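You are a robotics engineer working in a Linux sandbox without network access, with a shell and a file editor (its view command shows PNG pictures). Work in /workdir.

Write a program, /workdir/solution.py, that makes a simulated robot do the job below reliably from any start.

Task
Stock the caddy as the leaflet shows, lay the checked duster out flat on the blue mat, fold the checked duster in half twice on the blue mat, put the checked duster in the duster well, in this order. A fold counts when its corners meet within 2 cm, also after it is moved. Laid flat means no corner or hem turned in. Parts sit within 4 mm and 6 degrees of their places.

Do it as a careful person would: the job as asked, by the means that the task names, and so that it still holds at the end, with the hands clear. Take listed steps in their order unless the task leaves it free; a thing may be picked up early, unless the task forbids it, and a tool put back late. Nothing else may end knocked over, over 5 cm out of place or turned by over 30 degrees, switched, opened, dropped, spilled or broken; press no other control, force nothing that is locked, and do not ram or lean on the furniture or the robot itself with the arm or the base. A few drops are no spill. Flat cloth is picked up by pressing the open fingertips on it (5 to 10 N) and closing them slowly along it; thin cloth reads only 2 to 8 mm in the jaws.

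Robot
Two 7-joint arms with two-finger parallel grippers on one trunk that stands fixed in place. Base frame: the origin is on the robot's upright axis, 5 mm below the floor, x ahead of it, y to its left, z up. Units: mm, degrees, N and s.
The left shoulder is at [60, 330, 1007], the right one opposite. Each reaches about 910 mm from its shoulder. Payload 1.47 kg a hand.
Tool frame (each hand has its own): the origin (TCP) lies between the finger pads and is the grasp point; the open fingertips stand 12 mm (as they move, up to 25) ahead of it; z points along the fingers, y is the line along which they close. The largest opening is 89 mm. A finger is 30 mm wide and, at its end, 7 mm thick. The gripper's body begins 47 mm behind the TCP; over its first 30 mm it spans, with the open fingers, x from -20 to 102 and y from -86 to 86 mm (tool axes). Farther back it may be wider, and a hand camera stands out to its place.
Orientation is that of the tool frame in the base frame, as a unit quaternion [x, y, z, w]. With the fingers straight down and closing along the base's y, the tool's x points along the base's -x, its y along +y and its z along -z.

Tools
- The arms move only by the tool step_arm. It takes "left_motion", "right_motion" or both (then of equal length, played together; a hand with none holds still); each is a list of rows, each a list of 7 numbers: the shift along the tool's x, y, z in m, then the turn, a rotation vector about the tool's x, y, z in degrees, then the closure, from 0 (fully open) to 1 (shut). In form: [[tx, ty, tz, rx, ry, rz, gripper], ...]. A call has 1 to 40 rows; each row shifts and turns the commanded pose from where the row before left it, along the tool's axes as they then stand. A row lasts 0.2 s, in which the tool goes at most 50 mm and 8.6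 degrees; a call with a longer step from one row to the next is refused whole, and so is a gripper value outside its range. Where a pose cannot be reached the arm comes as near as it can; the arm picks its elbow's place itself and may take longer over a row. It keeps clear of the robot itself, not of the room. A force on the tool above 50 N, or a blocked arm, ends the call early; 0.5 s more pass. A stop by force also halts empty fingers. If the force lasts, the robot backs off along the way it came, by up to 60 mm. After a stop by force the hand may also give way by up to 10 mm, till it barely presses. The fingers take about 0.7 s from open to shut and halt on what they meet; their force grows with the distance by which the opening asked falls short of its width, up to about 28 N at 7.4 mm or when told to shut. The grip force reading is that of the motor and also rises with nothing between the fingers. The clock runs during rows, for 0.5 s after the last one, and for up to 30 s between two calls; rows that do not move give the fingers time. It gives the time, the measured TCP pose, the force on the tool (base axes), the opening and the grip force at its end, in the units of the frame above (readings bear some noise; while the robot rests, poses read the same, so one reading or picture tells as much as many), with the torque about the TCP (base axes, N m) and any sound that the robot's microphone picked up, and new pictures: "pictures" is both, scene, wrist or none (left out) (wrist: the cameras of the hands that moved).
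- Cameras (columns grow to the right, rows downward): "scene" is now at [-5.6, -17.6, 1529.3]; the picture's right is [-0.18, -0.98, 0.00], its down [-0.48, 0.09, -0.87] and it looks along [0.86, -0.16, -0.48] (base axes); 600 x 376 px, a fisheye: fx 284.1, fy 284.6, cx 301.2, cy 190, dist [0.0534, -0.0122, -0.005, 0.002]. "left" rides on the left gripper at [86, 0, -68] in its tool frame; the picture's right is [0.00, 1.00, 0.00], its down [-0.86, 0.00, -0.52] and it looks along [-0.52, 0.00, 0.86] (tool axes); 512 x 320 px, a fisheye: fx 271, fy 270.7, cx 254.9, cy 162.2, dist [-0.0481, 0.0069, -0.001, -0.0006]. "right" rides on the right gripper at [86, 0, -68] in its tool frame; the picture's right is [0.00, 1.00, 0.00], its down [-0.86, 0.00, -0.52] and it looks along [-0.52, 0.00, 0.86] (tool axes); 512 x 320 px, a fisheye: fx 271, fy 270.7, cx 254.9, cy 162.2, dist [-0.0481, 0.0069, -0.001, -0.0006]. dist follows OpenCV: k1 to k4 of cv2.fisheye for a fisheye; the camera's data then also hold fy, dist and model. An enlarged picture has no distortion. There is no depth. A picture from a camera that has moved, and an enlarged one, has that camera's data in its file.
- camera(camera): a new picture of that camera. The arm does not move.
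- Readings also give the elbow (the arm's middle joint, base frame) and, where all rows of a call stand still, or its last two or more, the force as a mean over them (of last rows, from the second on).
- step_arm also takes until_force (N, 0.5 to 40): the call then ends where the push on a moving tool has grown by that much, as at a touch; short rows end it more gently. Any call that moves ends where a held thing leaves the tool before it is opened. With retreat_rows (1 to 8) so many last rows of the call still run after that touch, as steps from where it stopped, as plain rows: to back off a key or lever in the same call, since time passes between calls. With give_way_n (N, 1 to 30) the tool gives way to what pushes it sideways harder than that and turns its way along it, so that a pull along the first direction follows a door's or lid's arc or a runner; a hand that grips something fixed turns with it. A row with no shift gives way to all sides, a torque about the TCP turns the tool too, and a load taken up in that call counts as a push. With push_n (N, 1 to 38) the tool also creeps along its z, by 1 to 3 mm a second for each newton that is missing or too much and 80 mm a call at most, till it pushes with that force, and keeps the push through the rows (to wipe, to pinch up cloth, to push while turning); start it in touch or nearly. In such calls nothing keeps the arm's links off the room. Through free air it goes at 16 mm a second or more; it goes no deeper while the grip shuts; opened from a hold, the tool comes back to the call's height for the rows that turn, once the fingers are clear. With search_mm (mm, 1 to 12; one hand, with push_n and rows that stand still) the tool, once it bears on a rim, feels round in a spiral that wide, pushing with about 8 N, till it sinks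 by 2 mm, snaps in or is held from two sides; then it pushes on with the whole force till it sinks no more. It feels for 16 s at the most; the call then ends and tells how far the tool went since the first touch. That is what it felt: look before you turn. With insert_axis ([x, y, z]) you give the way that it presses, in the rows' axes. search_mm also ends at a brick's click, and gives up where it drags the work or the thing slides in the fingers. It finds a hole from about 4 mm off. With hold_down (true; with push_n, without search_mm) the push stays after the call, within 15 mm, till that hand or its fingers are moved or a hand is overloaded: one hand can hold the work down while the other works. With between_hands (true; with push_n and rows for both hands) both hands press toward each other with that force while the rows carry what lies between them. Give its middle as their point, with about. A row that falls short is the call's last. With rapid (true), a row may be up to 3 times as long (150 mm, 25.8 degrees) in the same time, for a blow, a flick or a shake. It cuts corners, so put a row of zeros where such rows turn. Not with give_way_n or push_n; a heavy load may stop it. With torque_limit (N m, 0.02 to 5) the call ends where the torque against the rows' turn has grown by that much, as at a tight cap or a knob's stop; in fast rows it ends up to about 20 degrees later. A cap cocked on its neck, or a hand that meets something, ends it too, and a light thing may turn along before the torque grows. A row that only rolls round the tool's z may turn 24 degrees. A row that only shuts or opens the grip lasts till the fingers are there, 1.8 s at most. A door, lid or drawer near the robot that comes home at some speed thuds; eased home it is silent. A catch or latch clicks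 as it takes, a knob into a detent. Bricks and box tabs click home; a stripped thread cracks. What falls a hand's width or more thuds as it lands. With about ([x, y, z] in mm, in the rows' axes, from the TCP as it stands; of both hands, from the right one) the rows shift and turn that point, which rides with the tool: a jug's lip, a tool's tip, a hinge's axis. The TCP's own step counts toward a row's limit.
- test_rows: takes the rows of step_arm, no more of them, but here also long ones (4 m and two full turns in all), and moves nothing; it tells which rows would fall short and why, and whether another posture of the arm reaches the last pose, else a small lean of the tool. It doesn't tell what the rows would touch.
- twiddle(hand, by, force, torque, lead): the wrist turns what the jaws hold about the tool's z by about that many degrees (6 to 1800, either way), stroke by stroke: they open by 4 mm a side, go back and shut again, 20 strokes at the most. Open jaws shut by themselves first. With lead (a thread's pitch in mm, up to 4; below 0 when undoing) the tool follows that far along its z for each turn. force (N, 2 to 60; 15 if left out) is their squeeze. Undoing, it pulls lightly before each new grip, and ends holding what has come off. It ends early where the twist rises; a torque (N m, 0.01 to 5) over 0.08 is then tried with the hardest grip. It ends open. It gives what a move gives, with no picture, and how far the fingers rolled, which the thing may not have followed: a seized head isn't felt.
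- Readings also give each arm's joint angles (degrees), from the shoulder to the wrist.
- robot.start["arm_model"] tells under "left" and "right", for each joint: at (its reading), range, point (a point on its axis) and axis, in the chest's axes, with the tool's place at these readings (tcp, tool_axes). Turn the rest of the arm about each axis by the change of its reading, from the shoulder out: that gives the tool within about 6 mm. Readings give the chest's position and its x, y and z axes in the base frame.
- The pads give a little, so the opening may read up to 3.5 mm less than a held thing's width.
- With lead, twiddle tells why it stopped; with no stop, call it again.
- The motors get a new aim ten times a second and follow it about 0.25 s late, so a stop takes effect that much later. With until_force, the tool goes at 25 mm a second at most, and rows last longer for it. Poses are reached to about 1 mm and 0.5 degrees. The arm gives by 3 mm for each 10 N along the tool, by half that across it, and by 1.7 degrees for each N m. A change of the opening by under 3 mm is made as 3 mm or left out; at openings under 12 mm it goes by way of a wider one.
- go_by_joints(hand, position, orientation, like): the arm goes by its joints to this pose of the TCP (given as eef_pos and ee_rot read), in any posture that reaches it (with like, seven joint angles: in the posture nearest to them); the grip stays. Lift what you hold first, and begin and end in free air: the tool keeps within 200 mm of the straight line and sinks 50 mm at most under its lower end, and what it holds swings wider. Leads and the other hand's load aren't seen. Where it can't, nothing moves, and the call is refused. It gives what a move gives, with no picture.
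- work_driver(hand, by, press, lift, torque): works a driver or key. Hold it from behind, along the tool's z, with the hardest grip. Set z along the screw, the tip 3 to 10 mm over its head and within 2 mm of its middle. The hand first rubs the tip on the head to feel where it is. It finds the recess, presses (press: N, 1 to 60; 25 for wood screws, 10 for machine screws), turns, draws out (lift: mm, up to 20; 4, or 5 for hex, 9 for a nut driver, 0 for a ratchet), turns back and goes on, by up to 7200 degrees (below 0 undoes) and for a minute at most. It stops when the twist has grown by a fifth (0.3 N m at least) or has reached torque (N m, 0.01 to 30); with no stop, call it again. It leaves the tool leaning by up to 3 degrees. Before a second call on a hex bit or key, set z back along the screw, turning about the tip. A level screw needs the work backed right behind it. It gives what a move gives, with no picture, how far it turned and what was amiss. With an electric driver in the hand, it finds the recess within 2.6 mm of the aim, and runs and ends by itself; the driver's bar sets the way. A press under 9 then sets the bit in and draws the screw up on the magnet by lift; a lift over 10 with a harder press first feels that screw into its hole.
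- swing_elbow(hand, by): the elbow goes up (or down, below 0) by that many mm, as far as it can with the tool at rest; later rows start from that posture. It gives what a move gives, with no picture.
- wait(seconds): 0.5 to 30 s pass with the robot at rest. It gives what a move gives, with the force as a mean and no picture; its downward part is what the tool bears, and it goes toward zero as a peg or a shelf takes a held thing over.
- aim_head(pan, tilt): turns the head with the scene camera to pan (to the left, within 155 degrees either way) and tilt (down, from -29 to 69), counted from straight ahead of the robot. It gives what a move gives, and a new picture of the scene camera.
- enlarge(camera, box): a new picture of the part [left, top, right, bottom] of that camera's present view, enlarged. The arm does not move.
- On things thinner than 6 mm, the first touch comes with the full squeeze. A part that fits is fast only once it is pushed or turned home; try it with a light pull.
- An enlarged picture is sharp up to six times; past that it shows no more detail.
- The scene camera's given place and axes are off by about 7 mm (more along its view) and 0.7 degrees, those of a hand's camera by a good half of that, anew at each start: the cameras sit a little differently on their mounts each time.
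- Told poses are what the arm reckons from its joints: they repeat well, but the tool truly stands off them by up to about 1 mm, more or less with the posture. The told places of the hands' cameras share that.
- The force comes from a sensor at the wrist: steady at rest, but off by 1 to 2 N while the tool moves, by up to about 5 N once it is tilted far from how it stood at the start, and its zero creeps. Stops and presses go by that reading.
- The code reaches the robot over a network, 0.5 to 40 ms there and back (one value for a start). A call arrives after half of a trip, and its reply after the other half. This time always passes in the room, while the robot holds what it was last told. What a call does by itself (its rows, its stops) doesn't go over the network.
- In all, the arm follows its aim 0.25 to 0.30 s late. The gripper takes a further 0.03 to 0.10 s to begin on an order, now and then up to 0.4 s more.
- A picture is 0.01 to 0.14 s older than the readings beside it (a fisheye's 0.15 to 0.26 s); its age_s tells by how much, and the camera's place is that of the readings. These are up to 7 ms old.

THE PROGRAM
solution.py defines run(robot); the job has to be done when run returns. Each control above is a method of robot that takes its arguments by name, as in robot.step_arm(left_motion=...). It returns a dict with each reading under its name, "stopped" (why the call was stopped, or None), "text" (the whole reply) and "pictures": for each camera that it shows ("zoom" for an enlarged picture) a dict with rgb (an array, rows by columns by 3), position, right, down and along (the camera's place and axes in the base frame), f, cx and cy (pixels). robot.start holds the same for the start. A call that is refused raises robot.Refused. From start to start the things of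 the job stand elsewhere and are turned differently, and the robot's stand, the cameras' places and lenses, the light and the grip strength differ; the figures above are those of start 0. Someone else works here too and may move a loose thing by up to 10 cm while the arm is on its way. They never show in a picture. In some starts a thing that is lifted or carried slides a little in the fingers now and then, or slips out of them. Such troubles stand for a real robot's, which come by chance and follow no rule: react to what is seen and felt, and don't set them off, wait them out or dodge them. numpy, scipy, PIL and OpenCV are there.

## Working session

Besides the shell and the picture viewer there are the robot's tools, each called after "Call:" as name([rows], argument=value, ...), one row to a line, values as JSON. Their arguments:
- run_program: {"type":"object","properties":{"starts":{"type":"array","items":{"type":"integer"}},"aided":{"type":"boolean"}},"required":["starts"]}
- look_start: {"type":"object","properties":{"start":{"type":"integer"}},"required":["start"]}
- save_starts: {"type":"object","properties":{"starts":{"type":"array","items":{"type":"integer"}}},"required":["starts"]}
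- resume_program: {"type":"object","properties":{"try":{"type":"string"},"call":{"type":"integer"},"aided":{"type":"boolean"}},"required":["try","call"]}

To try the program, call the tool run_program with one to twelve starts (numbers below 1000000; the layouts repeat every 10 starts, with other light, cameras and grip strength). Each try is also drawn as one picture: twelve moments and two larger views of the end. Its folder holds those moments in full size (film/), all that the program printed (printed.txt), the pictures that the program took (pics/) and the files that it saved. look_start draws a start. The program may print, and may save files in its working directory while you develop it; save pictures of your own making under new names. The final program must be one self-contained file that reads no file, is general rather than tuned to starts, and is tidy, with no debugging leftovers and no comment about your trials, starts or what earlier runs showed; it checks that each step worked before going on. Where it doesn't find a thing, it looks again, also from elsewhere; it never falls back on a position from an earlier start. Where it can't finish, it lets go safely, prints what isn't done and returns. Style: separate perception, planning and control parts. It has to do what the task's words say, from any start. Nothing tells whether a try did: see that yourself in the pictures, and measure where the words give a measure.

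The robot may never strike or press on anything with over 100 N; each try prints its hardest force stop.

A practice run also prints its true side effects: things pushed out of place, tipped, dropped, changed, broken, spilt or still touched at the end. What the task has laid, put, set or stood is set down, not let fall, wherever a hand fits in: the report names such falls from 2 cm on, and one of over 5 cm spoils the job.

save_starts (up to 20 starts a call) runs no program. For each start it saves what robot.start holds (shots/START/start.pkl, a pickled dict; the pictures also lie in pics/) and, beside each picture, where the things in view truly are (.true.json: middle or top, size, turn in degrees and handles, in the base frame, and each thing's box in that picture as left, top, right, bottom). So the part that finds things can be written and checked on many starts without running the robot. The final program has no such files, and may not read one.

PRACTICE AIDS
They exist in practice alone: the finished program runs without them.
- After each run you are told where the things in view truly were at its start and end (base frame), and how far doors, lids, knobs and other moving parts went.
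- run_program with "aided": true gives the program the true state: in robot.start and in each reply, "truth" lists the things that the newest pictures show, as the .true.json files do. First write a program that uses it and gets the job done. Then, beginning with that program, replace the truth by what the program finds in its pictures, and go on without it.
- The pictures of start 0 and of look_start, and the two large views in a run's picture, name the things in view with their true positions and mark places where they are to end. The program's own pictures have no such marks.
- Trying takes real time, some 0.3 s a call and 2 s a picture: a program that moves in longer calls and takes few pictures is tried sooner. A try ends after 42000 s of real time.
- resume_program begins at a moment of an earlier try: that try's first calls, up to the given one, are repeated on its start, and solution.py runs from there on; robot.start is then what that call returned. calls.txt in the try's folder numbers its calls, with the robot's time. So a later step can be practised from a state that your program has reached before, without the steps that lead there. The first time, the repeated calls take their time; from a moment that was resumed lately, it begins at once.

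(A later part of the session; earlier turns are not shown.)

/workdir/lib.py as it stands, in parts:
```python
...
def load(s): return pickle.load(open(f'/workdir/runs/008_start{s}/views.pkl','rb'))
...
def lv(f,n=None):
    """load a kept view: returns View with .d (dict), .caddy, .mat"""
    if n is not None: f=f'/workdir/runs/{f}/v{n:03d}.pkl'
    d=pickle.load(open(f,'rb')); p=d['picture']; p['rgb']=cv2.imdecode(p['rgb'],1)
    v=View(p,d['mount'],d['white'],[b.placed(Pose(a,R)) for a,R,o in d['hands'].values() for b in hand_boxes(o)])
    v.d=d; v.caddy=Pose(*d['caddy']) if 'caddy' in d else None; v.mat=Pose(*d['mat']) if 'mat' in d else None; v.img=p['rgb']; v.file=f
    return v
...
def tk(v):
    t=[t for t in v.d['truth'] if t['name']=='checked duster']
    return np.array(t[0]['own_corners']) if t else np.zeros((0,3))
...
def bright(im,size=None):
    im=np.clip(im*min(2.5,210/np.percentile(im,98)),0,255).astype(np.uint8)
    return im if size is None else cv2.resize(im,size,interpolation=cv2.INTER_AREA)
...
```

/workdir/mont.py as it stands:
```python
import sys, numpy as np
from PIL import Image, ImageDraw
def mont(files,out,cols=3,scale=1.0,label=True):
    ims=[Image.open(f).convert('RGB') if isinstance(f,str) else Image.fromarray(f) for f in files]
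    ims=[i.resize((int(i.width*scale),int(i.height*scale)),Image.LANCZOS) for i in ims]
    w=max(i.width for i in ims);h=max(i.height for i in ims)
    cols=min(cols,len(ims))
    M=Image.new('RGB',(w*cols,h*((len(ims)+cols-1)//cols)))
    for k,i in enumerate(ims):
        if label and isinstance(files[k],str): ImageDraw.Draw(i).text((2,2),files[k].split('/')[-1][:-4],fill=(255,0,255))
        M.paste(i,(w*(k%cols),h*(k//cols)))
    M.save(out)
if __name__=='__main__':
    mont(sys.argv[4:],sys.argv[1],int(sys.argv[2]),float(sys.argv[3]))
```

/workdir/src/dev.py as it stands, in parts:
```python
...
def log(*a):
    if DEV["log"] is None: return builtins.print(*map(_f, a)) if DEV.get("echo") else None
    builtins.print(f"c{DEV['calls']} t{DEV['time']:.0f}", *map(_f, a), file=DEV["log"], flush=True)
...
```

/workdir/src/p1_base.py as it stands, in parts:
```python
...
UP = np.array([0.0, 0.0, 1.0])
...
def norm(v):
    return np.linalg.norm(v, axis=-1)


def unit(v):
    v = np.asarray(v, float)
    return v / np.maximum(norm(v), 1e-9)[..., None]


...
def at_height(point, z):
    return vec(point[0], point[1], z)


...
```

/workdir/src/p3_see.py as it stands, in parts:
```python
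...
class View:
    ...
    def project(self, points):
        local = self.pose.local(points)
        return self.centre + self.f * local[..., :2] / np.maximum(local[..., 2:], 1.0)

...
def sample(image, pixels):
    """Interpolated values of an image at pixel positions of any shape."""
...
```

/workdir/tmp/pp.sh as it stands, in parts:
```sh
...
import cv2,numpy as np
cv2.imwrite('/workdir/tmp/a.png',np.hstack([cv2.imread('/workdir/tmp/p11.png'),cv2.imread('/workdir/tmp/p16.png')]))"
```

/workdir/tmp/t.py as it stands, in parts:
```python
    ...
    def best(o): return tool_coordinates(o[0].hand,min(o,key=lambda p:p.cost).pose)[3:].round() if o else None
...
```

Call:
run_program(starts=[50,51,52,53,54,55,56,57,58,59], aided=true)

```text
start 50: the program ran to its end; ended at 624 s after 306 calls; force stops 0; side effects: none; picture: runs/040_start50/film.png
truly, at the start (base frame, mm): chalk carton middle [568.0, 447.0, 799.0], turned -89.0 degrees; chalk carton middle [570.0, 359.0, 799.0], turned -89.0 degrees; chalk carton middle [572.0, 271.0, 799.0], turned -89.0 degrees; chalk carton middle [574.0, 183.0, 799.0], turned -89.0 degrees; board rubber middle [586.0, -2.0, 774.0], turned 9.0 degrees; chalk holder middle [730.0, 17.0, 808.0], turned -89.0 degrees; checked duster middle [722.0, -270.0, 763.0], its own corners [[716.0, -217.0, 746.0], [643.0, -245.0, 762.0], [757.0, -409.0, 746.0], [777.0, -230.0, 748.0]], 25% lying open; blue mat top [723.0, -257.0, 745.0], turned -89.0 degrees; duster well top [747.0, 172.0, 761.0], turned -89.0 degrees; caddy kit board middle [697.0, 242.0, 763.0], turned -89.0 degrees; blackboard caddy middle [745.0, 243.0, 774.0], turned -89.0 degrees
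truly, at the end (base frame, mm): chalk carton middle [768.0, 387.0, 804.0], turned -89.0 degrees; chalk carton middle [664.0, 384.0, 804.0], turned -88.0 degrees; chalk carton middle [820.0, 389.0, 804.0], turned -88.0 degrees; chalk carton middle [717.0, 385.0, 804.0], turned -89.0 degrees; board rubber middle [791.0, 310.0, 779.0], turned 92.0 degrees; chalk holder middle [678.0, 307.0, 815.0], turned -58.0 degrees; checked duster middle [715.0, 163.0, 776.0], its own corners [[676.0, 169.0, 783.0], [715.0, 200.0, 762.0], [609.0, 140.0, 764.0], [596.0, 167.0, 793.0]], 23% lying open; blue mat top [723.0, -257.0, 745.0], turned -89.0 degrees; duster well top [751.0, 172.0, 761.0], turned -88.0 degrees

start 51: the program ran to its end; ended at 693 s after 345 calls; force stops 0; side effects: chalk cloth is still touched; picture: runs/040_start51/film.png
truly, at the start (base frame, mm): chalk carton middle [597.0, 462.0, 785.0], turned -95.0 degrees; chalk carton middle [589.0, 375.0, 785.0], turned -95.0 degrees; chalk carton middle [581.0, 287.0, 785.0], turned -95.0 degrees; chalk carton middle [573.0, 200.0, 785.0], turned -95.0 degrees; board rubber middle [565.0, 11.0, 761.0], turned 162.0 degrees; chalk holder middle [710.0, 16.0, 795.0], turned -95.0 degrees; checked duster middle [660.0, -279.0, 747.0], its own corners [[650.0, -219.0, 733.0], [578.0, -249.0, 738.0], [689.0, -395.0, 733.0], [711.0, -234.0, 734.0]], 30% lying open; blue mat top [672.0, -255.0, 732.0], turned -95.0 degrees; duster well top [744.0, 169.0, 748.0], turned -95.0 degrees; caddy kit board middle [703.0, 244.0, 749.0], turned -95.0 degrees; blackboard caddy middle [750.0, 240.0, 760.0], turned -95.0 degrees
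truly, at the end (base frame, mm): chalk carton middle [788.0, 381.0, 790.0], turned -95.0 degrees; chalk carton middle [685.0, 390.0, 790.0], turned -96.0 degrees; chalk carton middle [840.0, 375.0, 790.0], turned -95.0 degrees; chalk carton middle [737.0, 385.0, 790.0], turned -95.0 degrees; board rubber middle [801.0, 301.0, 766.0], turned -95.0 degrees; chalk holder middle [689.0, 312.0, 802.0], turned -79.0 degrees; checked duster middle [607.0, -190.0, 736.0], its own corners [[556.0, -48.0, 733.0], [531.0, -308.0, 740.0], [522.0, -309.0, 741.0], [552.0, -56.0, 737.0]], 46% lying open; blue mat top [672.0, -255.0, 732.0], turned -95.0 degrees; duster well top [744.0, 169.0, 748.0], turned -95.0 degrees; blackboard set leaflet middle [950.0, -276.0, 864.0], turned -104.0 degrees; caddy kit board middle [703.0, 244.0, 749.0], turned -95.0 degrees; blackboard caddy middle [751.0, 240.0, 760.0], turned -95.0 degrees
EXC Trouble('the duster could not be pinched')

start 52: the program ran to its end; ended at 1162 s after 579 calls; force stops 0; side effects: chalk cloth is still touched; picture: runs/040_start52/film.png
truly, at the start (base frame, mm): chalk carton middle [508.0, 498.0, 799.0], turned -104.0 degrees; chalk carton middle [542.0, 382.0, 799.0], turned -88.0 degrees; chalk carton middle [544.0, 294.0, 799.0], turned -88.0 degrees; chalk carton middle [547.0, 206.0, 799.0], turned -88.0 degrees; board rubber middle [548.0, -2.0, 773.0], turned -35.0 degrees; chalk holder middle [704.0, 40.0, 809.0], turned -88.0 degrees; checked duster middle [769.0, -246.0, 761.0], its own corners [[739.0, -202.0, 747.0], [676.0, -229.0, 758.0], [813.0, -377.0, 747.0], [809.0, -207.0, 748.0]], 30% lying open; blue mat top [699.0, -234.0, 746.0], turned -88.0 degrees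; duster well top [720.0, 196.0, 762.0], turned -88.0 degrees
truly, at the end (base frame, mm): chalk carton middle [739.0, 411.0, 804.0], turned -88.0 degrees; chalk carton middle [635.0, 408.0, 804.0], turned -89.0 degrees; chalk carton middle [791.0, 412.0, 804.0], turned -89.0 degrees; chalk carton middle [687.0, 409.0, 804.0], turned -88.0 degrees; board rubber middle [761.0, 334.0, 780.0], turned -88.0 degrees; chalk holder middle [649.0, 331.0, 816.0], turned -59.0 degrees; checked duster middle [722.0, -191.0, 767.0], its own corners [[666.0, -343.0, 747.0], [589.0, -89.0, 748.0], [836.0, -53.0, 764.0], [814.0, -321.0, 761.0]], 75% lying open; blue mat top [699.0, -234.0, 746.0], turned -88.0 degrees; duster well top [720.0, 196.0, 762.0], turned -88.0 degrees; blackboard set leaflet middle [972.0, -251.0, 879.0], turned -84.0 degrees; caddy kit board middle [670.0, 265.0, 763.0], turned -88.0 degrees; blackboard caddy middle [718.0, 267.0, 774.0], turned -88.0 degrees; school t-shirt middle [960.0, 219.0, 781.0], its own corners (two of the hem, then the upper outer ends) [[880.0, 221.0, 748.0], [955.0, 241.0, 747.0], [980.0, 121.0, 747.0], [898.0, 290.0, 749.0]], the middle of its top edge [1054.0, 169.0, 748.0], 17% lying open
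EXC Trouble('a move was stopped in row 4 (left hand): the held thing left the tool; the commanded pose is now the measured one')

start 53: the program ran to its end; ended at 765 s after 373 calls; force stops 0; side effects: none; picture: runs/040_start53/film.png
truly, at the start (base frame, mm): chalk carton middle [529.0, 475.0, 798.0], turned -88.0 degrees; chalk carton middle [532.0, 387.0, 798.0], turned -88.0 degrees; chalk carton middle [534.0, 299.0, 798.0], turned -88.0 degrees; chalk carton middle [537.0, 211.0, 798.0], turned -88.0 degrees; board rubber middle [542.0, 24.0, 774.0], turned 115.0 degrees; chalk holder middle [695.0, 46.0, 808.0], turned -88.0 degrees; checked duster middle [754.0, -223.0, 763.0], its own corners [[735.0, -167.0, 745.0], [668.0, -229.0, 761.0], [812.0, -297.0, 745.0], [815.0, -184.0, 745.0]], 24% lying open; blue mat top [691.0, -228.0, 745.0], turned -88.0 degrees; duster well top [711.0, 202.0, 761.0], turned -88.0 degrees; caddy kit board middle [660.0, 271.0, 762.0], turned -88.0 degrees; blackboard caddy middle [708.0, 273.0, 773.0], turned -88.0 degrees
truly, at the end (base frame, mm): chalk carton middle [728.0, 417.0, 803.0], turned -88.0 degrees; chalk carton middle [625.0, 412.0, 803.0], turned -88.0 degrees; chalk carton middle [780.0, 418.0, 803.0], turned -88.0 degrees; chalk carton middle [677.0, 415.0, 803.0], turned -88.0 degrees; board rubber middle [752.0, 340.0, 779.0], turned 91.0 degrees; chalk holder middle [639.0, 337.0, 815.0], turned -59.0 degrees; checked duster middle [678.0, -79.0, 761.0], its own corners [[675.0, -149.0, 745.0], [628.0, -146.0, 748.0], [542.0, -63.0, 745.0], [715.0, -181.0, 766.0]], 32% lying open; blue mat top [691.0, -228.0, 745.0], turned -88.0 degrees; duster well top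 [711.0, 202.0, 761.0], turned -88.0 degrees; blackboard caddy middle [709.0, 273.0, 773.0], turned -88.0 degrees; caddy kit board middle [660.0, 271.0, 762.0], turned -88.0 degrees
EXC Trouble('the second fold went wrong')

start 54: the program ran to its end; ended at 541 s after 254 calls; force stops 0; side effects: none; picture: runs/040_start54/film.png
truly, at the start (base frame, mm): chalk carton middle [520.0, 564.0, 801.0], turned 79.0 degrees; chalk carton middle [561.0, 451.0, 801.0], turned -90.0 degrees; chalk carton middle [553.0, 174.0, 801.0], turned 165.0 degrees; chalk carton middle [562.0, 275.0, 801.0], turned -90.0 degrees; board rubber middle [626.0, 75.0, 776.0], turned 177.0 degrees; chalk holder middle [716.0, 105.0, 810.0], turned -90.0 degrees; checked duster middle [763.0, -196.0, 764.0], its own corners [[747.0, -144.0, 748.0], [671.0, -176.0, 763.0], [808.0, -312.0, 748.0], [799.0, -149.0, 753.0]], 29% lying open; blue mat top [705.0, -169.0, 747.0], turned -90.0 degrees; duster well top [735.0, 260.0, 763.0], turned -90.0 degrees; caddy kit board middle [687.0, 331.0, 765.0], turned -90.0 degrees; blackboard caddy middle [735.0, 331.0, 776.0], turned -90.0 degrees
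truly, at the end (base frame, mm): chalk carton middle [758.0, 475.0, 806.0], turned 90.0 degrees; chalk carton middle [653.0, 475.0, 806.0], turned -90.0 degrees; chalk carton middle [810.0, 475.0, 806.0], turned -90.0 degrees; chalk carton middle [705.0, 475.0, 806.0], turned -90.0 degrees; board rubber middle [780.0, 398.0, 781.0], turned -90.0 degrees; chalk holder middle [666.0, 397.0, 817.0], turned -77.0 degrees; checked duster middle [745.0, 268.0, 770.0], its own corners [[676.0, 206.0, 764.0], [671.0, 236.0, 764.0], [673.0, 225.0, 766.0], [662.0, 233.0, 770.0]], 25% lying open; blue mat top [705.0, -169.0, 747.0], turned -90.0 degrees; duster well top [735.0, 261.0, 763.0], turned -90.0 degrees

start 55: the program ran to its end; ended at 666 s after 384 calls; force stops 0; side effects: none; picture: runs/040_start55/film.png
truly, at the start (base frame, mm): chalk carton middle [503.0, 570.0, 793.0], turned -85.0 degrees; chalk carton middle [510.0, 482.0, 793.0], turned -85.0 degrees; chalk carton middle [518.0, 395.0, 793.0], turned -85.0 degrees; chalk carton middle [525.0, 307.0, 793.0], turned -85.0 degrees; board rubber middle [534.0, 188.0, 768.0], turned 5.0 degrees; chalk holder middle [691.0, 150.0, 802.0], turned -85.0 degrees; checked duster middle [763.0, -131.0, 754.0], its own corners [[708.0, -100.0, 740.0], [682.0, -174.0, 755.0], [863.0, -171.0, 740.0], [773.0, -61.0, 740.0]], 29% lying open; blue mat top [700.0, -124.0, 739.0], turned -85.0 degrees; duster well top [698.0, 306.0, 755.0], turned -85.0 degrees; caddy kit board middle [645.0, 373.0, 757.0], turned -85.0 degrees
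truly, at the end (base frame, mm): chalk carton middle [706.0, 522.0, 798.0], turned -86.0 degrees; chalk carton middle [602.0, 514.0, 798.0], turned -86.0 degrees; chalk carton middle [758.0, 525.0, 798.0], turned -85.0 degrees; chalk carton middle [654.0, 517.0, 798.0], turned -85.0 degrees; board rubber middle [732.0, 446.0, 773.0], turned 95.0 degrees; chalk holder middle [620.0, 437.0, 809.0], turned -9.0 degrees; checked duster middle [675.0, -37.0, 741.0], its own corners [[814.0, -162.0, 754.0], [773.0, 63.0, 757.0], [528.0, 105.0, 743.0], [540.0, -175.0, 740.0]], 93% lying open; blue mat top [700.0, -124.0, 739.0], turned -85.0 degrees; duster well top [698.0, 306.0, 755.0], turned -85.0 degrees; blackboard set leaflet middle [977.0, -27.0, 872.0], turned -90.0 degrees; school t-shirt middle [937.0, 341.0, 774.0], its own corners (two of the hem, then the upper outer ends) [[856.0, 339.0, 741.0], [930.0, 363.0, 740.0], [961.0, 244.0, 740.0], [871.0, 409.0, 742.0]], the middle of its top edge [1033.0, 296.0, 741.0], 17% lying open; blackboard caddy middle [693.0, 377.0, 768.0], turned -85.0 degrees; caddy kit board middle [645.0, 373.0, 757.0], turned -85.0 degrees
EXC Trouble('the duster does not lie flat')

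start 56: the program ran to its end; ended at 1370 s after 619 calls; force stops 0; side effects: none; picture: runs/040_start56/film.png
truly, at the start (base frame, mm): chalk carton middle [547.0, 401.0, 787.0], turned -88.0 degrees; chalk carton middle [550.0, 313.0, 787.0], turned -88.0 degrees; chalk carton middle [553.0, 225.0, 787.0], turned -88.0 degrees; chalk carton middle [556.0, 137.0, 787.0], turned -88.0 degrees; board rubber middle [547.0, 33.0, 762.0], turned -35.0 degrees; chalk holder middle [715.0, -28.0, 796.0], turned -88.0 degrees; checked duster middle [699.0, -289.0, 749.0], its own corners [[682.0, -230.0, 734.0], [615.0, -273.0, 743.0], [727.0, -416.0, 734.0], [758.0, -246.0, 736.0]], 30% lying open; blue mat top [711.0, -302.0, 733.0], turned -88.0 degrees; duster well top [730.0, 128.0, 749.0], turned -88.0 degrees
truly, at the end (base frame, mm): chalk carton middle [747.0, 343.0, 792.0], turned -88.0 degrees; chalk carton middle [643.0, 339.0, 792.0], turned -88.0 degrees; chalk carton middle [800.0, 344.0, 792.0], turned -88.0 degrees; chalk carton middle [696.0, 341.0, 792.0], turned -88.0 degrees; board rubber middle [770.0, 266.0, 767.0], turned -88.0 degrees; chalk holder middle [658.0, 262.0, 803.0], turned -73.0 degrees; checked duster middle [604.0, -254.0, 742.0], its own corners [[604.0, -373.0, 734.0], [649.0, -388.0, 742.0], [630.0, -119.0, 740.0], [565.0, -174.0, 737.0]], 37% lying open; blue mat top [711.0, -302.0, 733.0], turned -88.0 degrees; duster well top [730.0, 128.0, 749.0], turned -88.0 degrees; caddy kit board middle [679.0, 197.0, 751.0], turned -88.0 degrees; blackboard caddy middle [728.0, 199.0, 762.0], turned -88.0 degrees; blackboard set leaflet middle [1014.0, -294.0, 866.0], turned -86.0 degrees
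EXC Trouble('the duster does not lie flat')

start 57: the program ran to its end; ended at 662 s after 331 calls; force stops 0; side effects: none; picture: runs/040_start57/film.png
truly, at the start (base frame, mm): chalk carton middle [525.0, 593.0, 785.0], turned -86.0 degrees; chalk carton middle [531.0, 505.0, 785.0], turned -86.0 degrees; chalk carton middle [538.0, 418.0, 785.0], turned -86.0 degrees; chalk carton middle [557.0, 206.0, 785.0], turned 16.0 degrees; board rubber middle [623.0, 126.0, 758.0], turned 132.0 degrees; chalk holder middle [710.0, 172.0, 795.0], turned -86.0 degrees; checked duster middle [705.0, -111.0, 749.0], its own corners [[679.0, -59.0, 733.0], [618.0, -80.0, 740.0], [744.0, -180.0, 733.0], [738.0, -51.0, 739.0]], 26% lying open; blue mat top [719.0, -102.0, 732.0], turned -86.0 degrees; duster well top [719.0, 328.0, 748.0], turned -86.0 degrees; caddy kit board middle [665.0, 395.0, 749.0], turned -86.0 degrees; blackboard caddy middle [713.0, 399.0, 760.0], turned -86.0 degrees
truly, at the end (base frame, mm): chalk carton middle [726.0, 544.0, 790.0], turned -86.0 degrees; chalk carton middle [623.0, 536.0, 790.0], turned -86.0 degrees; chalk carton middle [778.0, 548.0, 790.0], turned -85.0 degrees; chalk carton middle [674.0, 540.0, 790.0], turned 95.0 degrees; board rubber middle [753.0, 468.0, 766.0], turned 95.0 degrees; chalk holder middle [640.0, 460.0, 802.0], turned -55.0 degrees; checked duster middle [689.0, 317.0, 762.0], its own corners [[652.0, 269.0, 749.0], [674.0, 297.0, 749.0], [584.0, 302.0, 755.0], [576.0, 270.0, 770.0]], 26% lying open; blue mat top [719.0, -102.0, 732.0], turned -86.0 degrees; duster well top [719.0, 328.0, 748.0], turned -86.0 degrees; blackboard caddy middle [713.0, 399.0, 760.0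], turned -86.0 degrees; caddy kit board middle [665.0, 395.0, 749.0], turned -86.0 degrees

start 58: the program ran to its end; ended at 1089 s after 589 calls; force stops 0; side effects: none; picture: runs/040_start58/film.png
truly, at the start (base frame, mm): chalk carton middle [549.0, 411.0, 797.0], turned -90.0 degrees; chalk carton middle [549.0, 323.0, 797.0], turned -90.0 degrees; chalk carton middle [548.0, 235.0, 797.0], turned -90.0 degrees; chalk carton middle [617.0, -106.0, 756.0], turned -18.0 degrees; board rubber middle [535.0, 66.0, 773.0], turned -162.0 degrees; chalk holder middle [699.0, -24.0, 807.0], turned -90.0 degrees; checked duster middle [716.0, -341.0, 760.0], its own corners [[682.0, -305.0, 744.0], [632.0, -352.0, 758.0], [804.0, -436.0, 744.0], [738.0, -284.0, 747.0]], 26% lying open; blue mat top [684.0, -298.0, 744.0], turned -90.0 degrees; duster well top [720.0, 131.0, 760.0], turned -90.0 degrees; caddy kit board middle [673.0, 202.0, 761.0], turned -90.0 degrees; blackboard caddy middle [721.0, 202.0, 772.0], turned -90.0 degrees
truly, at the end (base frame, mm): chalk carton middle [746.0, 345.0, 802.0], turned -90.0 degrees; chalk carton middle [641.0, 345.0, 802.0], turned -91.0 degrees; chalk carton middle [798.0, 345.0, 802.0], turned -90.0 degrees; chalk carton middle [694.0, 345.0, 802.0], turned -90.0 degrees; board rubber middle [766.0, 267.0, 778.0], turned -90.0 degrees; chalk holder middle [653.0, 269.0, 814.0], turned -60.0 degrees; checked duster middle [655.0, -194.0, 745.0], its own corners [[803.0, -61.0, 753.0], [785.0, -341.0, 744.0], [503.0, -325.0, 744.0], [537.0, -58.0, 753.0]], 96% lying open; blue mat top [684.0, -298.0, 744.0], turned -90.0 degrees; duster well top [720.0, 131.0, 760.0], turned -90.0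 degrees; blackboard set leaflet middle [1002.0, -198.0, 876.0], turned -83.0 degrees; blackboard caddy middle [721.0, 202.0, 772.0], turned -90.0 degrees; school t-shirt middle [961.0, 145.0, 779.0], its own corners (two of the hem, then the upper outer ends) [[881.0, 150.0, 745.0], [957.0, 168.0, 745.0], [977.0, 47.0, 745.0], [901.0, 219.0, 746.0]], the middle of its top edge [1053.0, 92.0, 745.0], 17% lying open; caddy kit board middle [673.0, 202.0, 761.0], turned -90.0 degrees
EXC Trouble('the duster does not lie flat')

start 59: the program ran to its end; ended at 576 s after 280 calls; force stops 0; side effects: none; picture: runs/040_start59/film.png
truly, at the start (base frame, mm): chalk carton middle [485.0, 726.0, 747.0], turned 35.0 degrees; chalk carton middle [528.0, 544.0, 789.0], turned -86.0 degrees; chalk carton middle [535.0, 456.0, 789.0], turned -86.0 degrees; chalk carton middle [541.0, 368.0, 789.0], turned -86.0 degrees; board rubber middle [581.0, 165.0, 762.0], turned 116.0 degrees; chalk holder middle [707.0, 210.0, 798.0], turned -86.0 degrees; checked duster middle [790.0, -103.0, 752.0], its own corners [[773.0, -45.0, 736.0], [697.0, -81.0, 742.0], [850.0, -187.0, 736.0], [838.0, -42.0, 736.0]], 30% lying open; blue mat top [714.0, -64.0, 735.0], turned -86.0 degrees; duster well top [715.0, 366.0, 751.0], turned -86.0 degrees
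truly, at the end (base frame, mm): chalk carton middle [723.0, 583.0, 794.0], turned -86.0 degrees; chalk carton middle [620.0, 574.0, 794.0], turned -85.0 degrees; chalk carton middle [775.0, 587.0, 794.0], turned -86.0 degrees; chalk carton middle [671.0, 579.0, 794.0], turned -86.0 degrees; board rubber middle [750.0, 507.0, 769.0], turned 95.0 degrees; chalk holder middle [637.0, 498.0, 805.0], turned -55.0 degrees; checked duster middle [677.0, 76.0, 743.0], its own corners [[612.0, -4.0, 736.0], [631.0, 10.0, 736.0], [604.0, 27.0, 736.0], [603.0, 32.0, 736.0]], 27% lying open; blue mat top [714.0, -64.0, 735.0], turned -86.0 degrees; duster well top [715.0, 367.0, 751.0], turned -86.0 degrees; blackboard caddy middle [710.0, 438.0, 764.0], turned -86.0 degrees; caddy kit board middle [662.0, 434.0, 753.0], turned -86.0 degrees
```

```bash
cd /workdir; cat > sm.sh <<'E'
#!/bin/bash
for d in /workdir/runs/$1*; do echo "== ${d##*/} rounds $(grep -c ' width ' $d/log.txt) smooth $(grep -c ' smooth ' $d/log.txt)"; grep -E 'STOCKED|TROUBLE|FLAT|RESULT|Error|Trouble:|STOPPED' $d/log.txt | sed 's/<run_path>.Trouble: //' | cut -c1-${2:-130}; done
E
chmod +x sm.sh; ./sm.sh 040
```

```text
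== 040_start50 rounds 2 smooth 5
c125 t264 STOCKED [] {edge:1 op1:52 off2:40}
c241 t498    STOPPED: stopped in row 12 (left hand): the arm was blocked (hand on something outside); the commanded pose is now th
c241 t498 TROUBLE a move was stopped in row 12 (left hand): the arm was blocked (hand on something outside); the commanded pose is
c252 t515 FLAT [[-165,190,1],[-160,-99,12],[124,-94,8],[122,188,14]] open 0.97 top 13
c268 t549 RESULT F1 [  5.  -0. -12.] [-1. -1.  4.] 13 4
c288 t589 RESULT F2 41 [[4,-6,3],[2,15,0],[11,-19,4],[-17,11,0]]
c306 t624 RESULT WELL 127 [[27,-1,21],[67,30,0],[-41,-28,2],[-53,-1,31]]
== 040_start51 rounds 4 smooth 4
c43 t98    STOPPED: stopped in row 8 (left hand): it sank and bears again, or is held from two sides; the commanded pose is now th
c133 t286 STOCKED [] {edge:1 op1:34 off2:40}
c316 t638 FLAT [[143,221,16],[140,-54,8],[-145,-62,4],[-142,223,4]] open 0.98 top 16
c332 t672 RESULT F1 [-7. -8.  1.] [-3. -4.  1.] 11 5
    c = D.spread(); log("FLAT", cloth_truth(D.mat)); D.fold_once(c); D.look(); spread_of("F1"); D.fold_again(); S = D.look(); spre
the duster could not be pinched
== 040_start52 rounds 13 smooth 4
c131 t270 STOCKED [] {edge:0 op1:34 off2:40}
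c200 t412    STOPPED: stopped in row 12 (right hand): the held thing left the tool; the commanded pose is now the measured one [[ 
c200 t412 TROUBLE a move was stopped in row 12 (right hand): the held thing left the tool; the commanded pose is now the measured 
c219 t459    STOPPED: stopped in row 27 (right hand): the held thing left the tool; the commanded pose is now the measured one [[0
c219 t459 TROUBLE a move was stopped in row 27 (right hand): the held thing left the tool; the commanded pose is now the measured 
c297 t628    STOPPED: stopped in row 14 (left hand): the held thing left the tool; the commanded pose is now the measured one [[ 0
c297 t628 TROUBLE a move was stopped in row 14 (left hand): the held thing left the tool; the commanded pose is now the measured o
c312 t661 TROUBLE the hands cannot get there
c401 t844    STOPPED: stopped in row 2 (right hand): the held thing left the tool; the commanded pose is now the measured one [[-0
c528 t1083 TROUBLE the hands cannot get there
c538 t1096 TROUBLE the hands cannot get there
c569 t1145 FLAT [[-106,-78,3],[-108,185,4],[151,204,20],[168,-65,17]] open 0.94 top 19
c579 t1162    STOPPED: stopped in row 4 (left hand): the held thing left the tool; the commanded pose is now the measured one [[-0
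    c = D.spread(); log("FLAT", cloth_truth(D.mat)); D.fold_once(c); D.look(); spread_of("F1"); D.fold_again(); S = D.look(); spre
a move was stopped in row 4 (left hand): the held thing left the tool; the commanded pose is now the measured one
== 040_start53 rounds 5 smooth 3
c132 t272 STOCKED [] {edge:0 op1:52 off2:40}
c171 t354 TROUBLE the hands cannot get there
c221 t456    STOPPED: stopped in row 17 (left hand): the held thing left the tool; the commanded pose is now the measured one [[-0
c221 t456 TROUBLE a move was stopped in row 17 (left hand): the held thing left the tool; the commanded pose is now the measured o
c253 t526 TROUBLE the duster has been moved
c259 t537 TROUBLE the duster has been moved
c335 t687 FLAT [[-143,-88,13],[-127,186,2],[147,179,26],[142,-91,2]] open 0.92 top 25
c351 t725 RESULT F1 [-47.  -7.  -3.] [-13.  -1.   1.] 48 13
c371 t764 RESULT F2 210 [[35,-15,0],[-12,-11,3],[-96,75,0],[74,-48,21]]
the second fold went wrong
== 040_start54 rounds 2 smooth 0
c137 t308 STOCKED [] {edge:0 op1:34 off2:65}
c200 t433 FLAT [[-180,178,3],[-154,-92,3],[121,-83,6],[109,203,-1]] open 0.97 top 6
c216 t469 RESULT F1 [ -0. -11.  -6.] [-6. -7.  2.] 13 9
c236 t505 RESULT F2 43 [[-4,-19,2],[18,18,0],[-2,1,0],[-13,1,0]]
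c254 t541 RESULT WELL 31 [[5,-19,0],[1,11,0],[2,0,2],[-8,8,6]]
== 040_start55 rounds 3 smooth 0
c57 t120    STOPPED: stopped in row 8 (left hand): it sank and bears again, or is held from two sides; the commanded pose is now t
c127 t260 STOCKED [] {edge:1 op1:34 off2:65}
c183 t383    STOPPED: stopped in row 2 (left hand): the held thing left the tool; the commanded pose is now the measured one [[-0.
c219 t443 TROUBLE the duster has been moved
c229 t456 TROUBLE the duster has been moved
c239 t470 TROUBLE the duster has been moved
c249 t483 TROUBLE the duster has been moved
c259 t497 TROUBLE the duster has been moved
c270 t512 TROUBLE the duster has been moved
c280 t525 TROUBLE the duster has been moved
c290 t538 TROUBLE the duster has been moved
c300 t552 TROUBLE the duster has been moved
c311 t567 TROUBLE the duster has been moved
c321 t580 TROUBLE the duster has been moved
c331 t594 TROUBLE the duster has been moved
c341 t608 TROUBLE the duster has been moved
c352 t622 TROUBLE the duster has been moved
c362 t636 TROUBLE the duster has been moved
c372 t649 TROUBLE the duster has been moved
c382 t662 TROUBLE the duster has been moved
    c = D.spread(); log("FLAT", cloth_truth(D.mat)); D.fold_once(c); D.look(); spread_of("F1"); D.fold_again(); S = D.look(); spre
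the duster does not lie flat
== 040_start56 rounds 18 smooth 0
c128 t288 STOCKED [] {edge:1 op1:34 off2:65}
c186 t411 TROUBLE the hands cannot get there
c209 t465 TROUBLE the hands cannot get there
c232 t519 TROUBLE the hands cannot get there
c255 t571 TROUBLE the hands cannot get there
c298 t674 TROUBLE the hands cannot get there
c319 t720    STOPPED: stopped in row 2 (left hand): the held thing left the tool; the commanded pose is now the measured one [[-0.
c337 t754 TROUBLE the hands cannot get there
c360 t808 TROUBLE the hands cannot get there
c383 t860 TROUBLE the hands cannot get there
c406 t912 TROUBLE the hands cannot get there
c445 t993 TROUBLE the hands cannot get there
c468 t1048 TROUBLE the hands cannot get there
c491 t1099 TROUBLE the hands cannot get there
c506 t1132 TROUBLE the hands cannot get there
c521 t1161 TROUBLE the hands cannot get there
c616 t1362 TROUBLE the hands cannot get there
    c = D.spread(); log("FLAT", cloth_truth(D.mat)); D.fold_once(c); D.look(); spread_of("F1"); D.fold_again(); S = D.look(); spre
the duster does not lie flat
== 040_start57 rounds 4 smooth 4
c124 t256 STOCKED [] {edge:0 op1:52 off2:65}
c276 t558 FLAT [[-163,192,0],[-150,-100,11],[133,-87,12],[126,194,15]] open 0.98 top 15
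c292 t589 RESULT F1 [19. -4. -8.] [ 13. -21.   0.] 21 25
c313 t628 RESULT F2 38 [[1,-18,0],[16,-12,0],[-6,16,8],[-11,15,0]]
c331 t662 RESULT WELL 104 [[29,-18,0],[53,8,0],[-36,21,6],[-47,-11,21]]
== 040_start58 rounds 6 smooth 11
c139 t301 STOCKED [] {edge:1 op1:34 off2:65}
c370 t752 TROUBLE the hands cannot get there
c464 t920 TROUBLE the hands cannot get there
c474 t933 TROUBLE the hands cannot get there
c484 t946 TROUBLE the hands cannot get there
c495 t961 TROUBLE the hands cannot get there
c505 t974 TROUBLE the hands cannot get there
c515 t987 TROUBLE the hands cannot get there
c525 t1002 TROUBLE the hands cannot get there
c536 t1016 TROUBLE the hands cannot get there
c546 t1031 TROUBLE the hands cannot get there
c556 t1044 TROUBLE the hands cannot get there
c566 t1057 TROUBLE the hands cannot get there
c577 t1072 TROUBLE the hands cannot get there
c587 t1085 TROUBLE the hands cannot get there
    c = D.spread(); log("FLAT", cloth_truth(D.mat)); D.fold_once(c); D.look(); spread_of("F1"); D.fold_again(); S = D.look(); spre
the duster does not lie flat
== 040_start59 rounds 2 smooth 2
c143 t305 STOCKED [] {edge:0 op1:52 off2:65}
c226 t462 FLAT [[-150,143,1],[-138,-128,6],[143,-126,6],[131,152,12]] open 0.95 top 12
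c242 t500 RESULT F1 [ 12. -16.  -7.] [ 5. -2. -5.] 21 7
c262 t540 RESULT F2 38 [[-5,-21,0],[19,-7,0],[-6,12,0],[-8,17,0]]
c280 t576 RESULT WELL 37 [[-2,-20,0],[18,-8,0],[-8,11,0],[-8,16,0]]
```

```bash
cd /workdir; for s in 50 54 57 59; do echo == $s; sed -n '/FLAT/,$p' runs/040_start$s/log.txt | grep -v 'restore\| off \|RESULT' | cut -c1-200; done
```

```text
== 50
c252 t515 FLAT [[-165,190,1],[-160,-99,12],[124,-94,8],[122,188,14]] open 0.97 top 13
c260 t533 gather 73 [[left [-21.9 186.4] [-89.   0. -20.] 52 3.20] [right [-20.6 -90.4] [-89.   0.   0.] 52 2.60]] [[-0.2 -0.1  6.9] [ 1.1 -0.1  6. ]]
c261 t533    pinched 74 [[-139,193,1],[-141,-97,12],[104,-93,6],[89,192,14]] open 0.82 top 24
c263 t542    down 75 [[-111,214,5],[-134,-75,13],[-129,-75,1],[-112,214,2]] open 0.45 top 22
c268 t549 LOOK 76 share 0.50 [162 280 128 293] rag 6 | [[-114,213,6],[-134,-75,13],[-129,-75,1],[-113,214,2]] open 0.47 top 21
c270 t551 LOOK 77 share 0.50 [161 280 128 293] rag 6 | [[-114,213,6],[-134,-75,13],[-129,-75,1],[-113,214,2]] open 0.47 top 21
c273 t554 peek 79 [[[-134.5  -71.3] 7.41] [[-112.5  211.9] 6.61]]
c280 t573 gather 80 [[right [-83.6  67.2] [-3.  0.  0.] 56 3.20]] [[ 1.  -1.   7.2]]
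c281 t573    pinched 81 [[-125,184,7],[-154,-35,13],[-149,-36,1],[-124,191,1]] open 0.39 top 37
c283 t582    down 82 [[-115,86,5],[-117,106,1],[-108,74,6],[-135,103,1]] open 0.23 top 31
c288 t589 LOOK 83 share 0.27 [178 127 148 151] rag 19 | [[-118,86,4],[-120,107,1],[-111,73,5],[-138,103,1]] open 0.25 top 23
c290 t590 LOOK 84 share 0.27 [177 128 149 150] rag 17 | [[-118,86,4],[-120,107,1],[-111,73,5],[-138,103,1]] open 0.25 top 23
c297 t606 gather 85 [[left [ -2.7 152.4] [-81.   7. -44.] 44 1.90]] [[0.8 0.1 6.4]]
c298 t606    pinched 86 [[-124,82,5],[-125,103,1],[-116,70,6],[-143,99,1]] open 0.24 top 21
c301 t616    down 87 [[-38,426,38],[1,458,17],[-108,401,20],[-118,427,50]] open 0.23 top 69
== 54
c200 t433 FLAT [[-180,178,3],[-154,-92,3],[121,-83,6],[109,203,-1]] open 0.97 top 6
c208 t454 gather 64 [[left [-34.2 187.8] [-87.   0.   0.] 34 2.30] [right [-21.1 -80.7] [93.  0.  0.] 34 2.30]] [[-1.9 -0.4  7. ] [0.5 0.1 7.8]]
c209 t454    pinched 65 [[-162,182,3],[-139,-93,3],[103,-88,6],[94,199,-1]] open 0.87 top 19
c211 t461    down 66 [[-110,196,0],[-103,-77,4],[-103,-88,-2],[-104,203,-2]] open 0.48 top 19
c216 t469 LOOK 67 share 0.53 [135 294 158 293] rag 10 | [[-110,196,0],[-103,-77,4],[-103,-88,-2],[-104,203,-2]] open 0.49 top 8
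c218 t470 LOOK 68 share 0.53 [135 294 159 293] rag 10 | [[-110,196,0],[-103,-77,4],[-103,-88,-2],[-104,203,-2]] open 0.49 top 8
c221 t473 peek 70 [[[-103.9  -85. ] 11.45] [[-108.2  199.1] 7.61]]
c228 t489 gather 71 [[right [-41.1  58. ] [1. 0. 0.] 38 4.00]] [[ 0.9 -0.8  6.3]]
c229 t489    pinched 72 [[-108,183,0],[-98,-63,5],[-98,-73,-2],[-102,190,-2]] open 0.44 top 24
c231 t497    down 73 [[-105,68,0],[-83,105,-2],[-103,88,-2],[-114,88,-2]] open 0.23 top 33
c236 t505 LOOK 74 share 0.27 [159 137 153 147] rag 5 | [[-105,68,0],[-83,105,-2],[-103,88,-2],[-114,88,-2]] open 0.24 top 26
c238 t506 LOOK 75 share 0.27 [158 138 153 147] rag 5 | [[-105,68,0],[-83,105,-2],[-103,88,-2],[-114,88,-2]] open 0.24 top 26
c245 t523 gather 76 [[left [ 14.3 140.4] [-93.  -2. -44.] 44 4.00]] [[1.1 0.7 6.7]]
c246 t523    pinched 77 [[-106,67,-1],[-84,105,-2],[-105,87,-2],[-116,87,-2]] open 0.23 top 31
c249 t532    down 78 [[-25,374,14],[-31,404,14],[-29,393,16],[-39,401,20]] open 0.24 top 61
== 57
c276 t558 FLAT [[-163,192,0],[-150,-100,11],[133,-87,12],[126,194,15]] open 0.98 top 15
c284 t575 gather 78 [[left [-18.3 188.6] [-83.   0.   0.] 52 2.50] [right [ -7.3 -85.8] [97.  0.  0.] 52 2.50]] [[-1.6 -0.6  6.9] [2.  0.6 9. ]]
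c285 t575    pinched 79 [[-137,192,0],[-131,-100,11],[104,-94,11],[105,189,15]] open 0.83 top 24
c287 t582    down 80 [[-101,191,0],[-112,-104,8],[-93,-108,0],[-89,170,0]] open 0.48 top 19
c292 t589 LOOK 81 share 0.54 [157 292 146 295] rag 8 | [[-102,190,0],[-111,-106,8],[-92,-109,0],[-89,169,0]] open 0.49 top 14
c294 t590 LOOK 82 share 0.54 [157 292 146 295] rag 8 | [[-102,190,0],[-111,-106,8],[-92,-109,0],[-89,169,0]] open 0.49 top 14
c297 t594 peek 84 [[[-109.3 -101.5] 5.86] [[-100.4  188.5] 3.56]]
c304 t611 gather 85 [[right [-39.9  41.5] [3. 0. 0.] 56 4.00]] [[-1.1 -0.1  8.4]]
c305 t611    pinched 86 [[-110,158,0],[-114,-72,8],[-95,-82,0],[-95,143,0]] open 0.4 top 43
c307 t619    down 87 [[-92,60,0],[-80,65,0],[-101,92,9],[-106,92,0]] open 0.24 top 34
c313 t628 LOOK 88 share 0.28 [164 138 163 154] rag 14 | [[-95,59,0],[-81,65,0],[-102,92,8],[-107,92,0]] open 0.25 top 28
c315 t630 LOOK 89 share 0.28 [164 138 163 154] rag 14 | [[-95,59,0],[-81,65,0],[-102,92,8],[-107,92,0]] open 0.25 top 28
c322 t645 gather 90 [[left [ 26.3 141.9] [-86.   2. -24.] 44 1.90]] [[ 1.8 -0.3  6.8]]
c323 t645    pinched 91 [[-100,59,0],[-88,64,0],[-108,92,8],[-113,90,0]] open 0.25 top 26
c326 t655    down 92 [[-35,374,16],[-11,400,16],[-100,412,22],[-111,381,37]] open 0.26 top 62
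== 59
c226 t462 FLAT [[-150,143,1],[-138,-128,6],[143,-126,6],[131,152,12]] open 0.95 top 12
c234 t485 gather 71 [[left [ -5.5 141.3] [-84.   0.   0.] 52 2.60] [right [   3.6 -125. ] [96.  0.  0.] 52 2.30]] [[-1.5 -0.9  7.9] [0.2 0.  6. ]]
c235 t485    pinched 72 [[-129,146,1],[-117,-130,6],[125,-129,4],[117,150,12]] open 0.84 top 31
c237 t493    down 73 [[-110,152,6],[-100,-122,8],[-88,-138,1],[-106,149,1]] open 0.48 top 20
c242 t500 LOOK 74 share 0.53 [153 292 148 295] rag 8 | [[-111,151,6],[-101,-122,8],[-89,-138,1],[-106,149,1]] open 0.49 top 22
c244 t501 LOOK 75 share 0.53 [153 292 148 295] rag 8 | [[-111,151,6],[-101,-122,8],[-89,-138,1],[-106,149,1]] open 0.49 top 22
c247 t505 peek 77 [[[ -89.5 -136.3] 13.97] [[-110.1  154.1] 3.44]]
c254 t523 gather 78 [[right [-35.   13.5] [8. 0. 0.] 56 3.30]] [[0.6 0.9 6.4]]
c255 t523    pinched 79 [[-108,135,6],[-102,-99,8],[-90,-117,1],[-102,132,1]] open 0.41 top 46
c257 t531    down 80 [[-100,65,1],[-78,79,1],[-103,97,1],[-105,103,1]] open 0.24 top 49
c262 t540 LOOK 81 share 0.30 [161 132 175 164] rag 12 | [[-101,64,1],[-77,78,1],[-102,97,1],[-104,102,1]] open 0.27 top 46
c264 t541 LOOK 82 share 0.30 [161 132 175 163] rag 11 | [[-101,64,1],[-77,78,1],[-102,97,1],[-104,102,1]] open 0.27 top 46
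c271 t557 gather 83 [[left [ 28. 138.] [-91.  -1. -24.] 44 0.00]] [[ 1.5 -0.4  6.9]]
c272 t557    pinched 84 [[-98,66,1],[-78,79,1],[-103,97,1],[-104,102,1]] open 0.27 top 39
c275 t567    down 85 [[-98,66,1],[-78,79,1],[-103,97,1],[-104,102,1]] open 0.27 top 39
```

```bash
cd /workdir && cat > pick.py <<'E'
"""pick.py size cols run:n,n,n[:crop] ..."""
from lib import *
size,cols=int(sys.argv[1]),int(sys.argv[2]); ims=[]
for a in sys.argv[3:]:
    r,ns=a.split(':')
    for n in ns.split(','):
        z=n.endswith('z'); v=lv(r,int(n.rstrip('z'))); im=bright(v.img).copy(); K=tk(v)
        for k,c in zip(K,((0,255,0),(255,0,255),(0,255,255),(255,255,255))): cv2.circle(im,tuple(int(a) for a in np.clip(v.project(k),-99,999)),2 if z else 3,c,-1)
        if z:
            t=[t for t in v.d['truth'] if t['name']=='checked duster'][0]; u=v.project(np.array(t['centre'])); h=int(max(np.abs(v.project(np.array(t['corners']))-u).max()*1.25,70)); im=cv2.getRectSubPix(im,(2*h,2*h),tuple(map(float,u)))
        im=cv2.resize(im,(size,size),interpolation=cv2.INTER_AREA); cv2.putText(im,f"{r.split('start')[-1]}:{n} {v.d['tag']}",(2,12),0,.42,(255,0,255),1); ims.append(im)
mont(ims,'/workdir/tmp/a.png',cols)
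E
python3 pick.py 300 5 040_start50:74z,76z,81z,83z,85 040_start54:65z,67z,72z,74z,76 040_start57:79z,81z,86z,88z,90 040_start59:72z,74z,79z,81z,83
```

```text
(no output)
```

View /workdir/tmp/a.png

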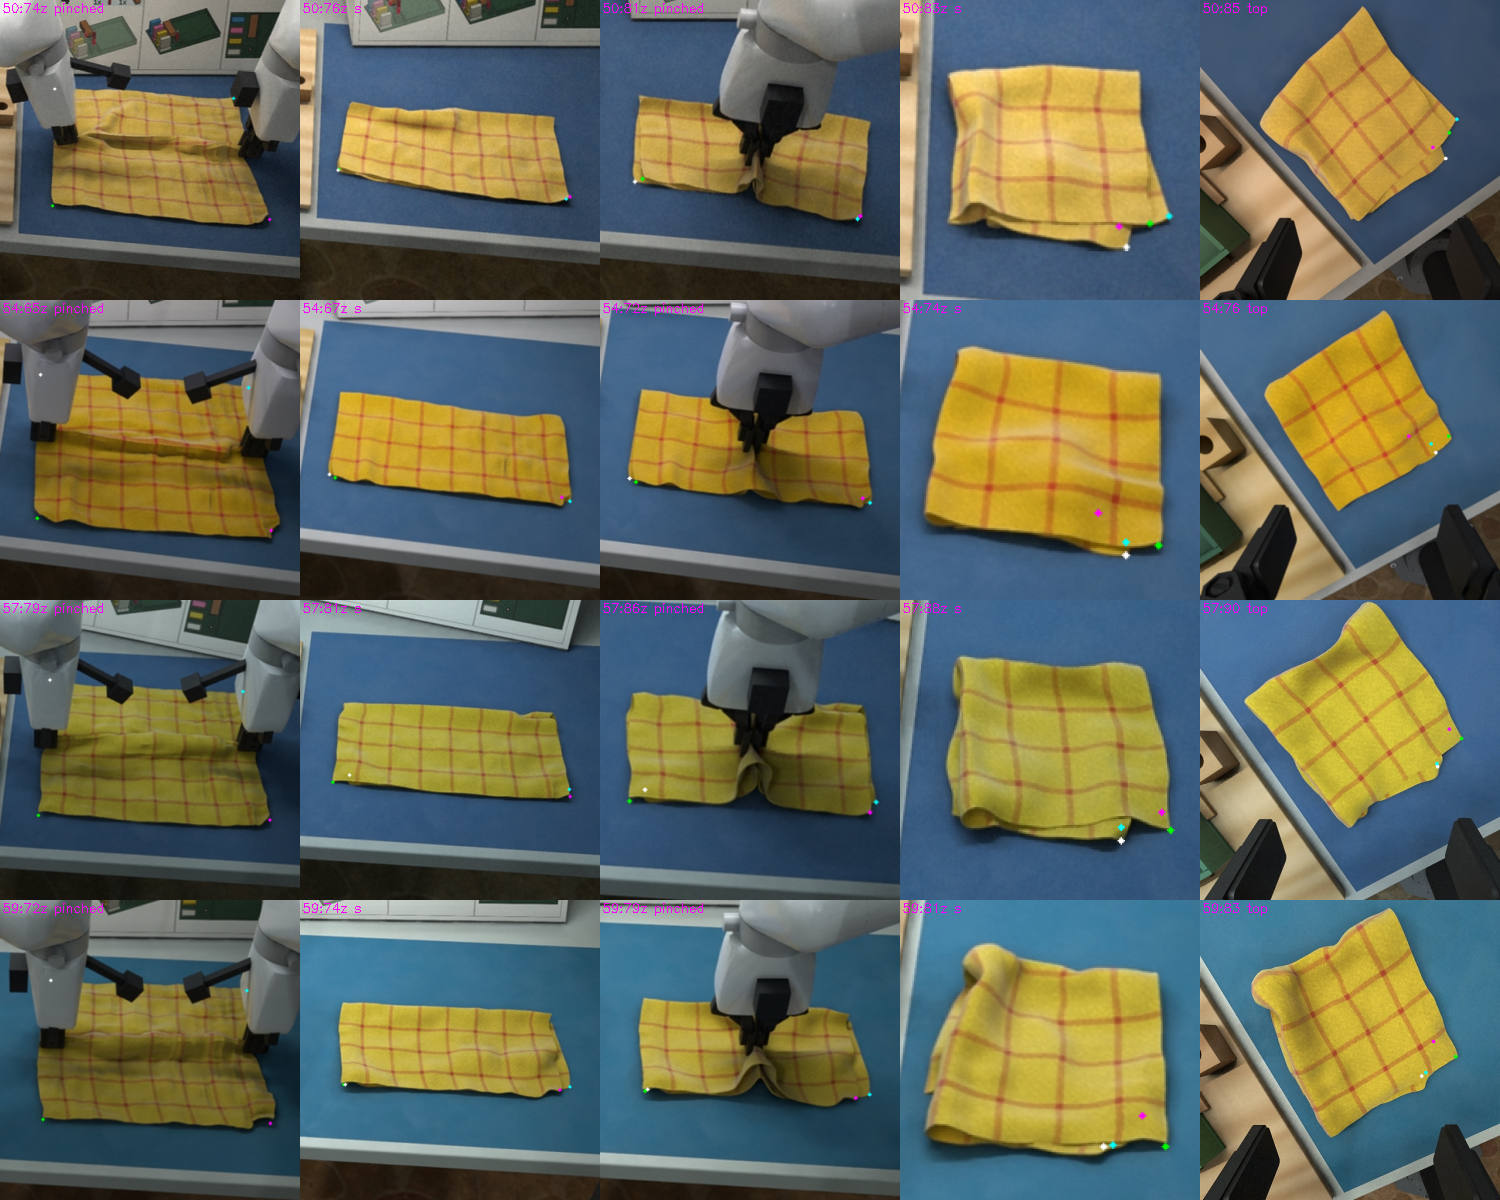

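```bash
cd /workdir && cat > tmp/k.py <<'E'
import sys; sys.path.insert(0,'/workdir')
from lib import *
import re
cols=[]
for r in sorted(glob.glob(f'runs/{sys.argv[1]}*')):
    m=re.search(r'c(\d+) t\d+ FLAT',open(r+'/log.txt').read()); end=int(m[1]) if m else 9999; best={}
    for f in sorted(glob.glob(r+'/v*.pkl')):
        d=pickle.load(open(f,'rb'))
        if d['tag']!='peek' or d['call']>end: continue
        v=lv(f); K=tk(v); i=norm(v.project(K)-256).argmin(); best[i]=(v,K)
    if len(best)<4: continue
    col=[]
    for i in range(4):
        v,K=best[i]; a=unit(at_height(K[(i+1)%4]-K[i],0)); b=np.cross(UP,a); up=b@(K[i-1]-K[i])>0; b=b*(1 if up else -1)
        g=np.arange(-25,85,.66); P=at_height(K[i],v.mat.p[2]+3)+g[None,:,None]*a+g[:,None,None]*b
        im=bright(sample(v.img,v.project(P))).copy(); cv2.putText(im,f"{r[-2:]} c{i} {'A' if up else 'B'} z{K[i,2]-v.mat.p[2]:.0f} L{norm(K[i]-K[(i+1)%4]):.0f}",(2,12),0,.42,(255,255,255),1); col.append(im)
    cols.append(np.vstack(col))
mont(cols,'tmp/a.png',10)
E
python3 tmp/k.py 040
```

```text
(no output)
```

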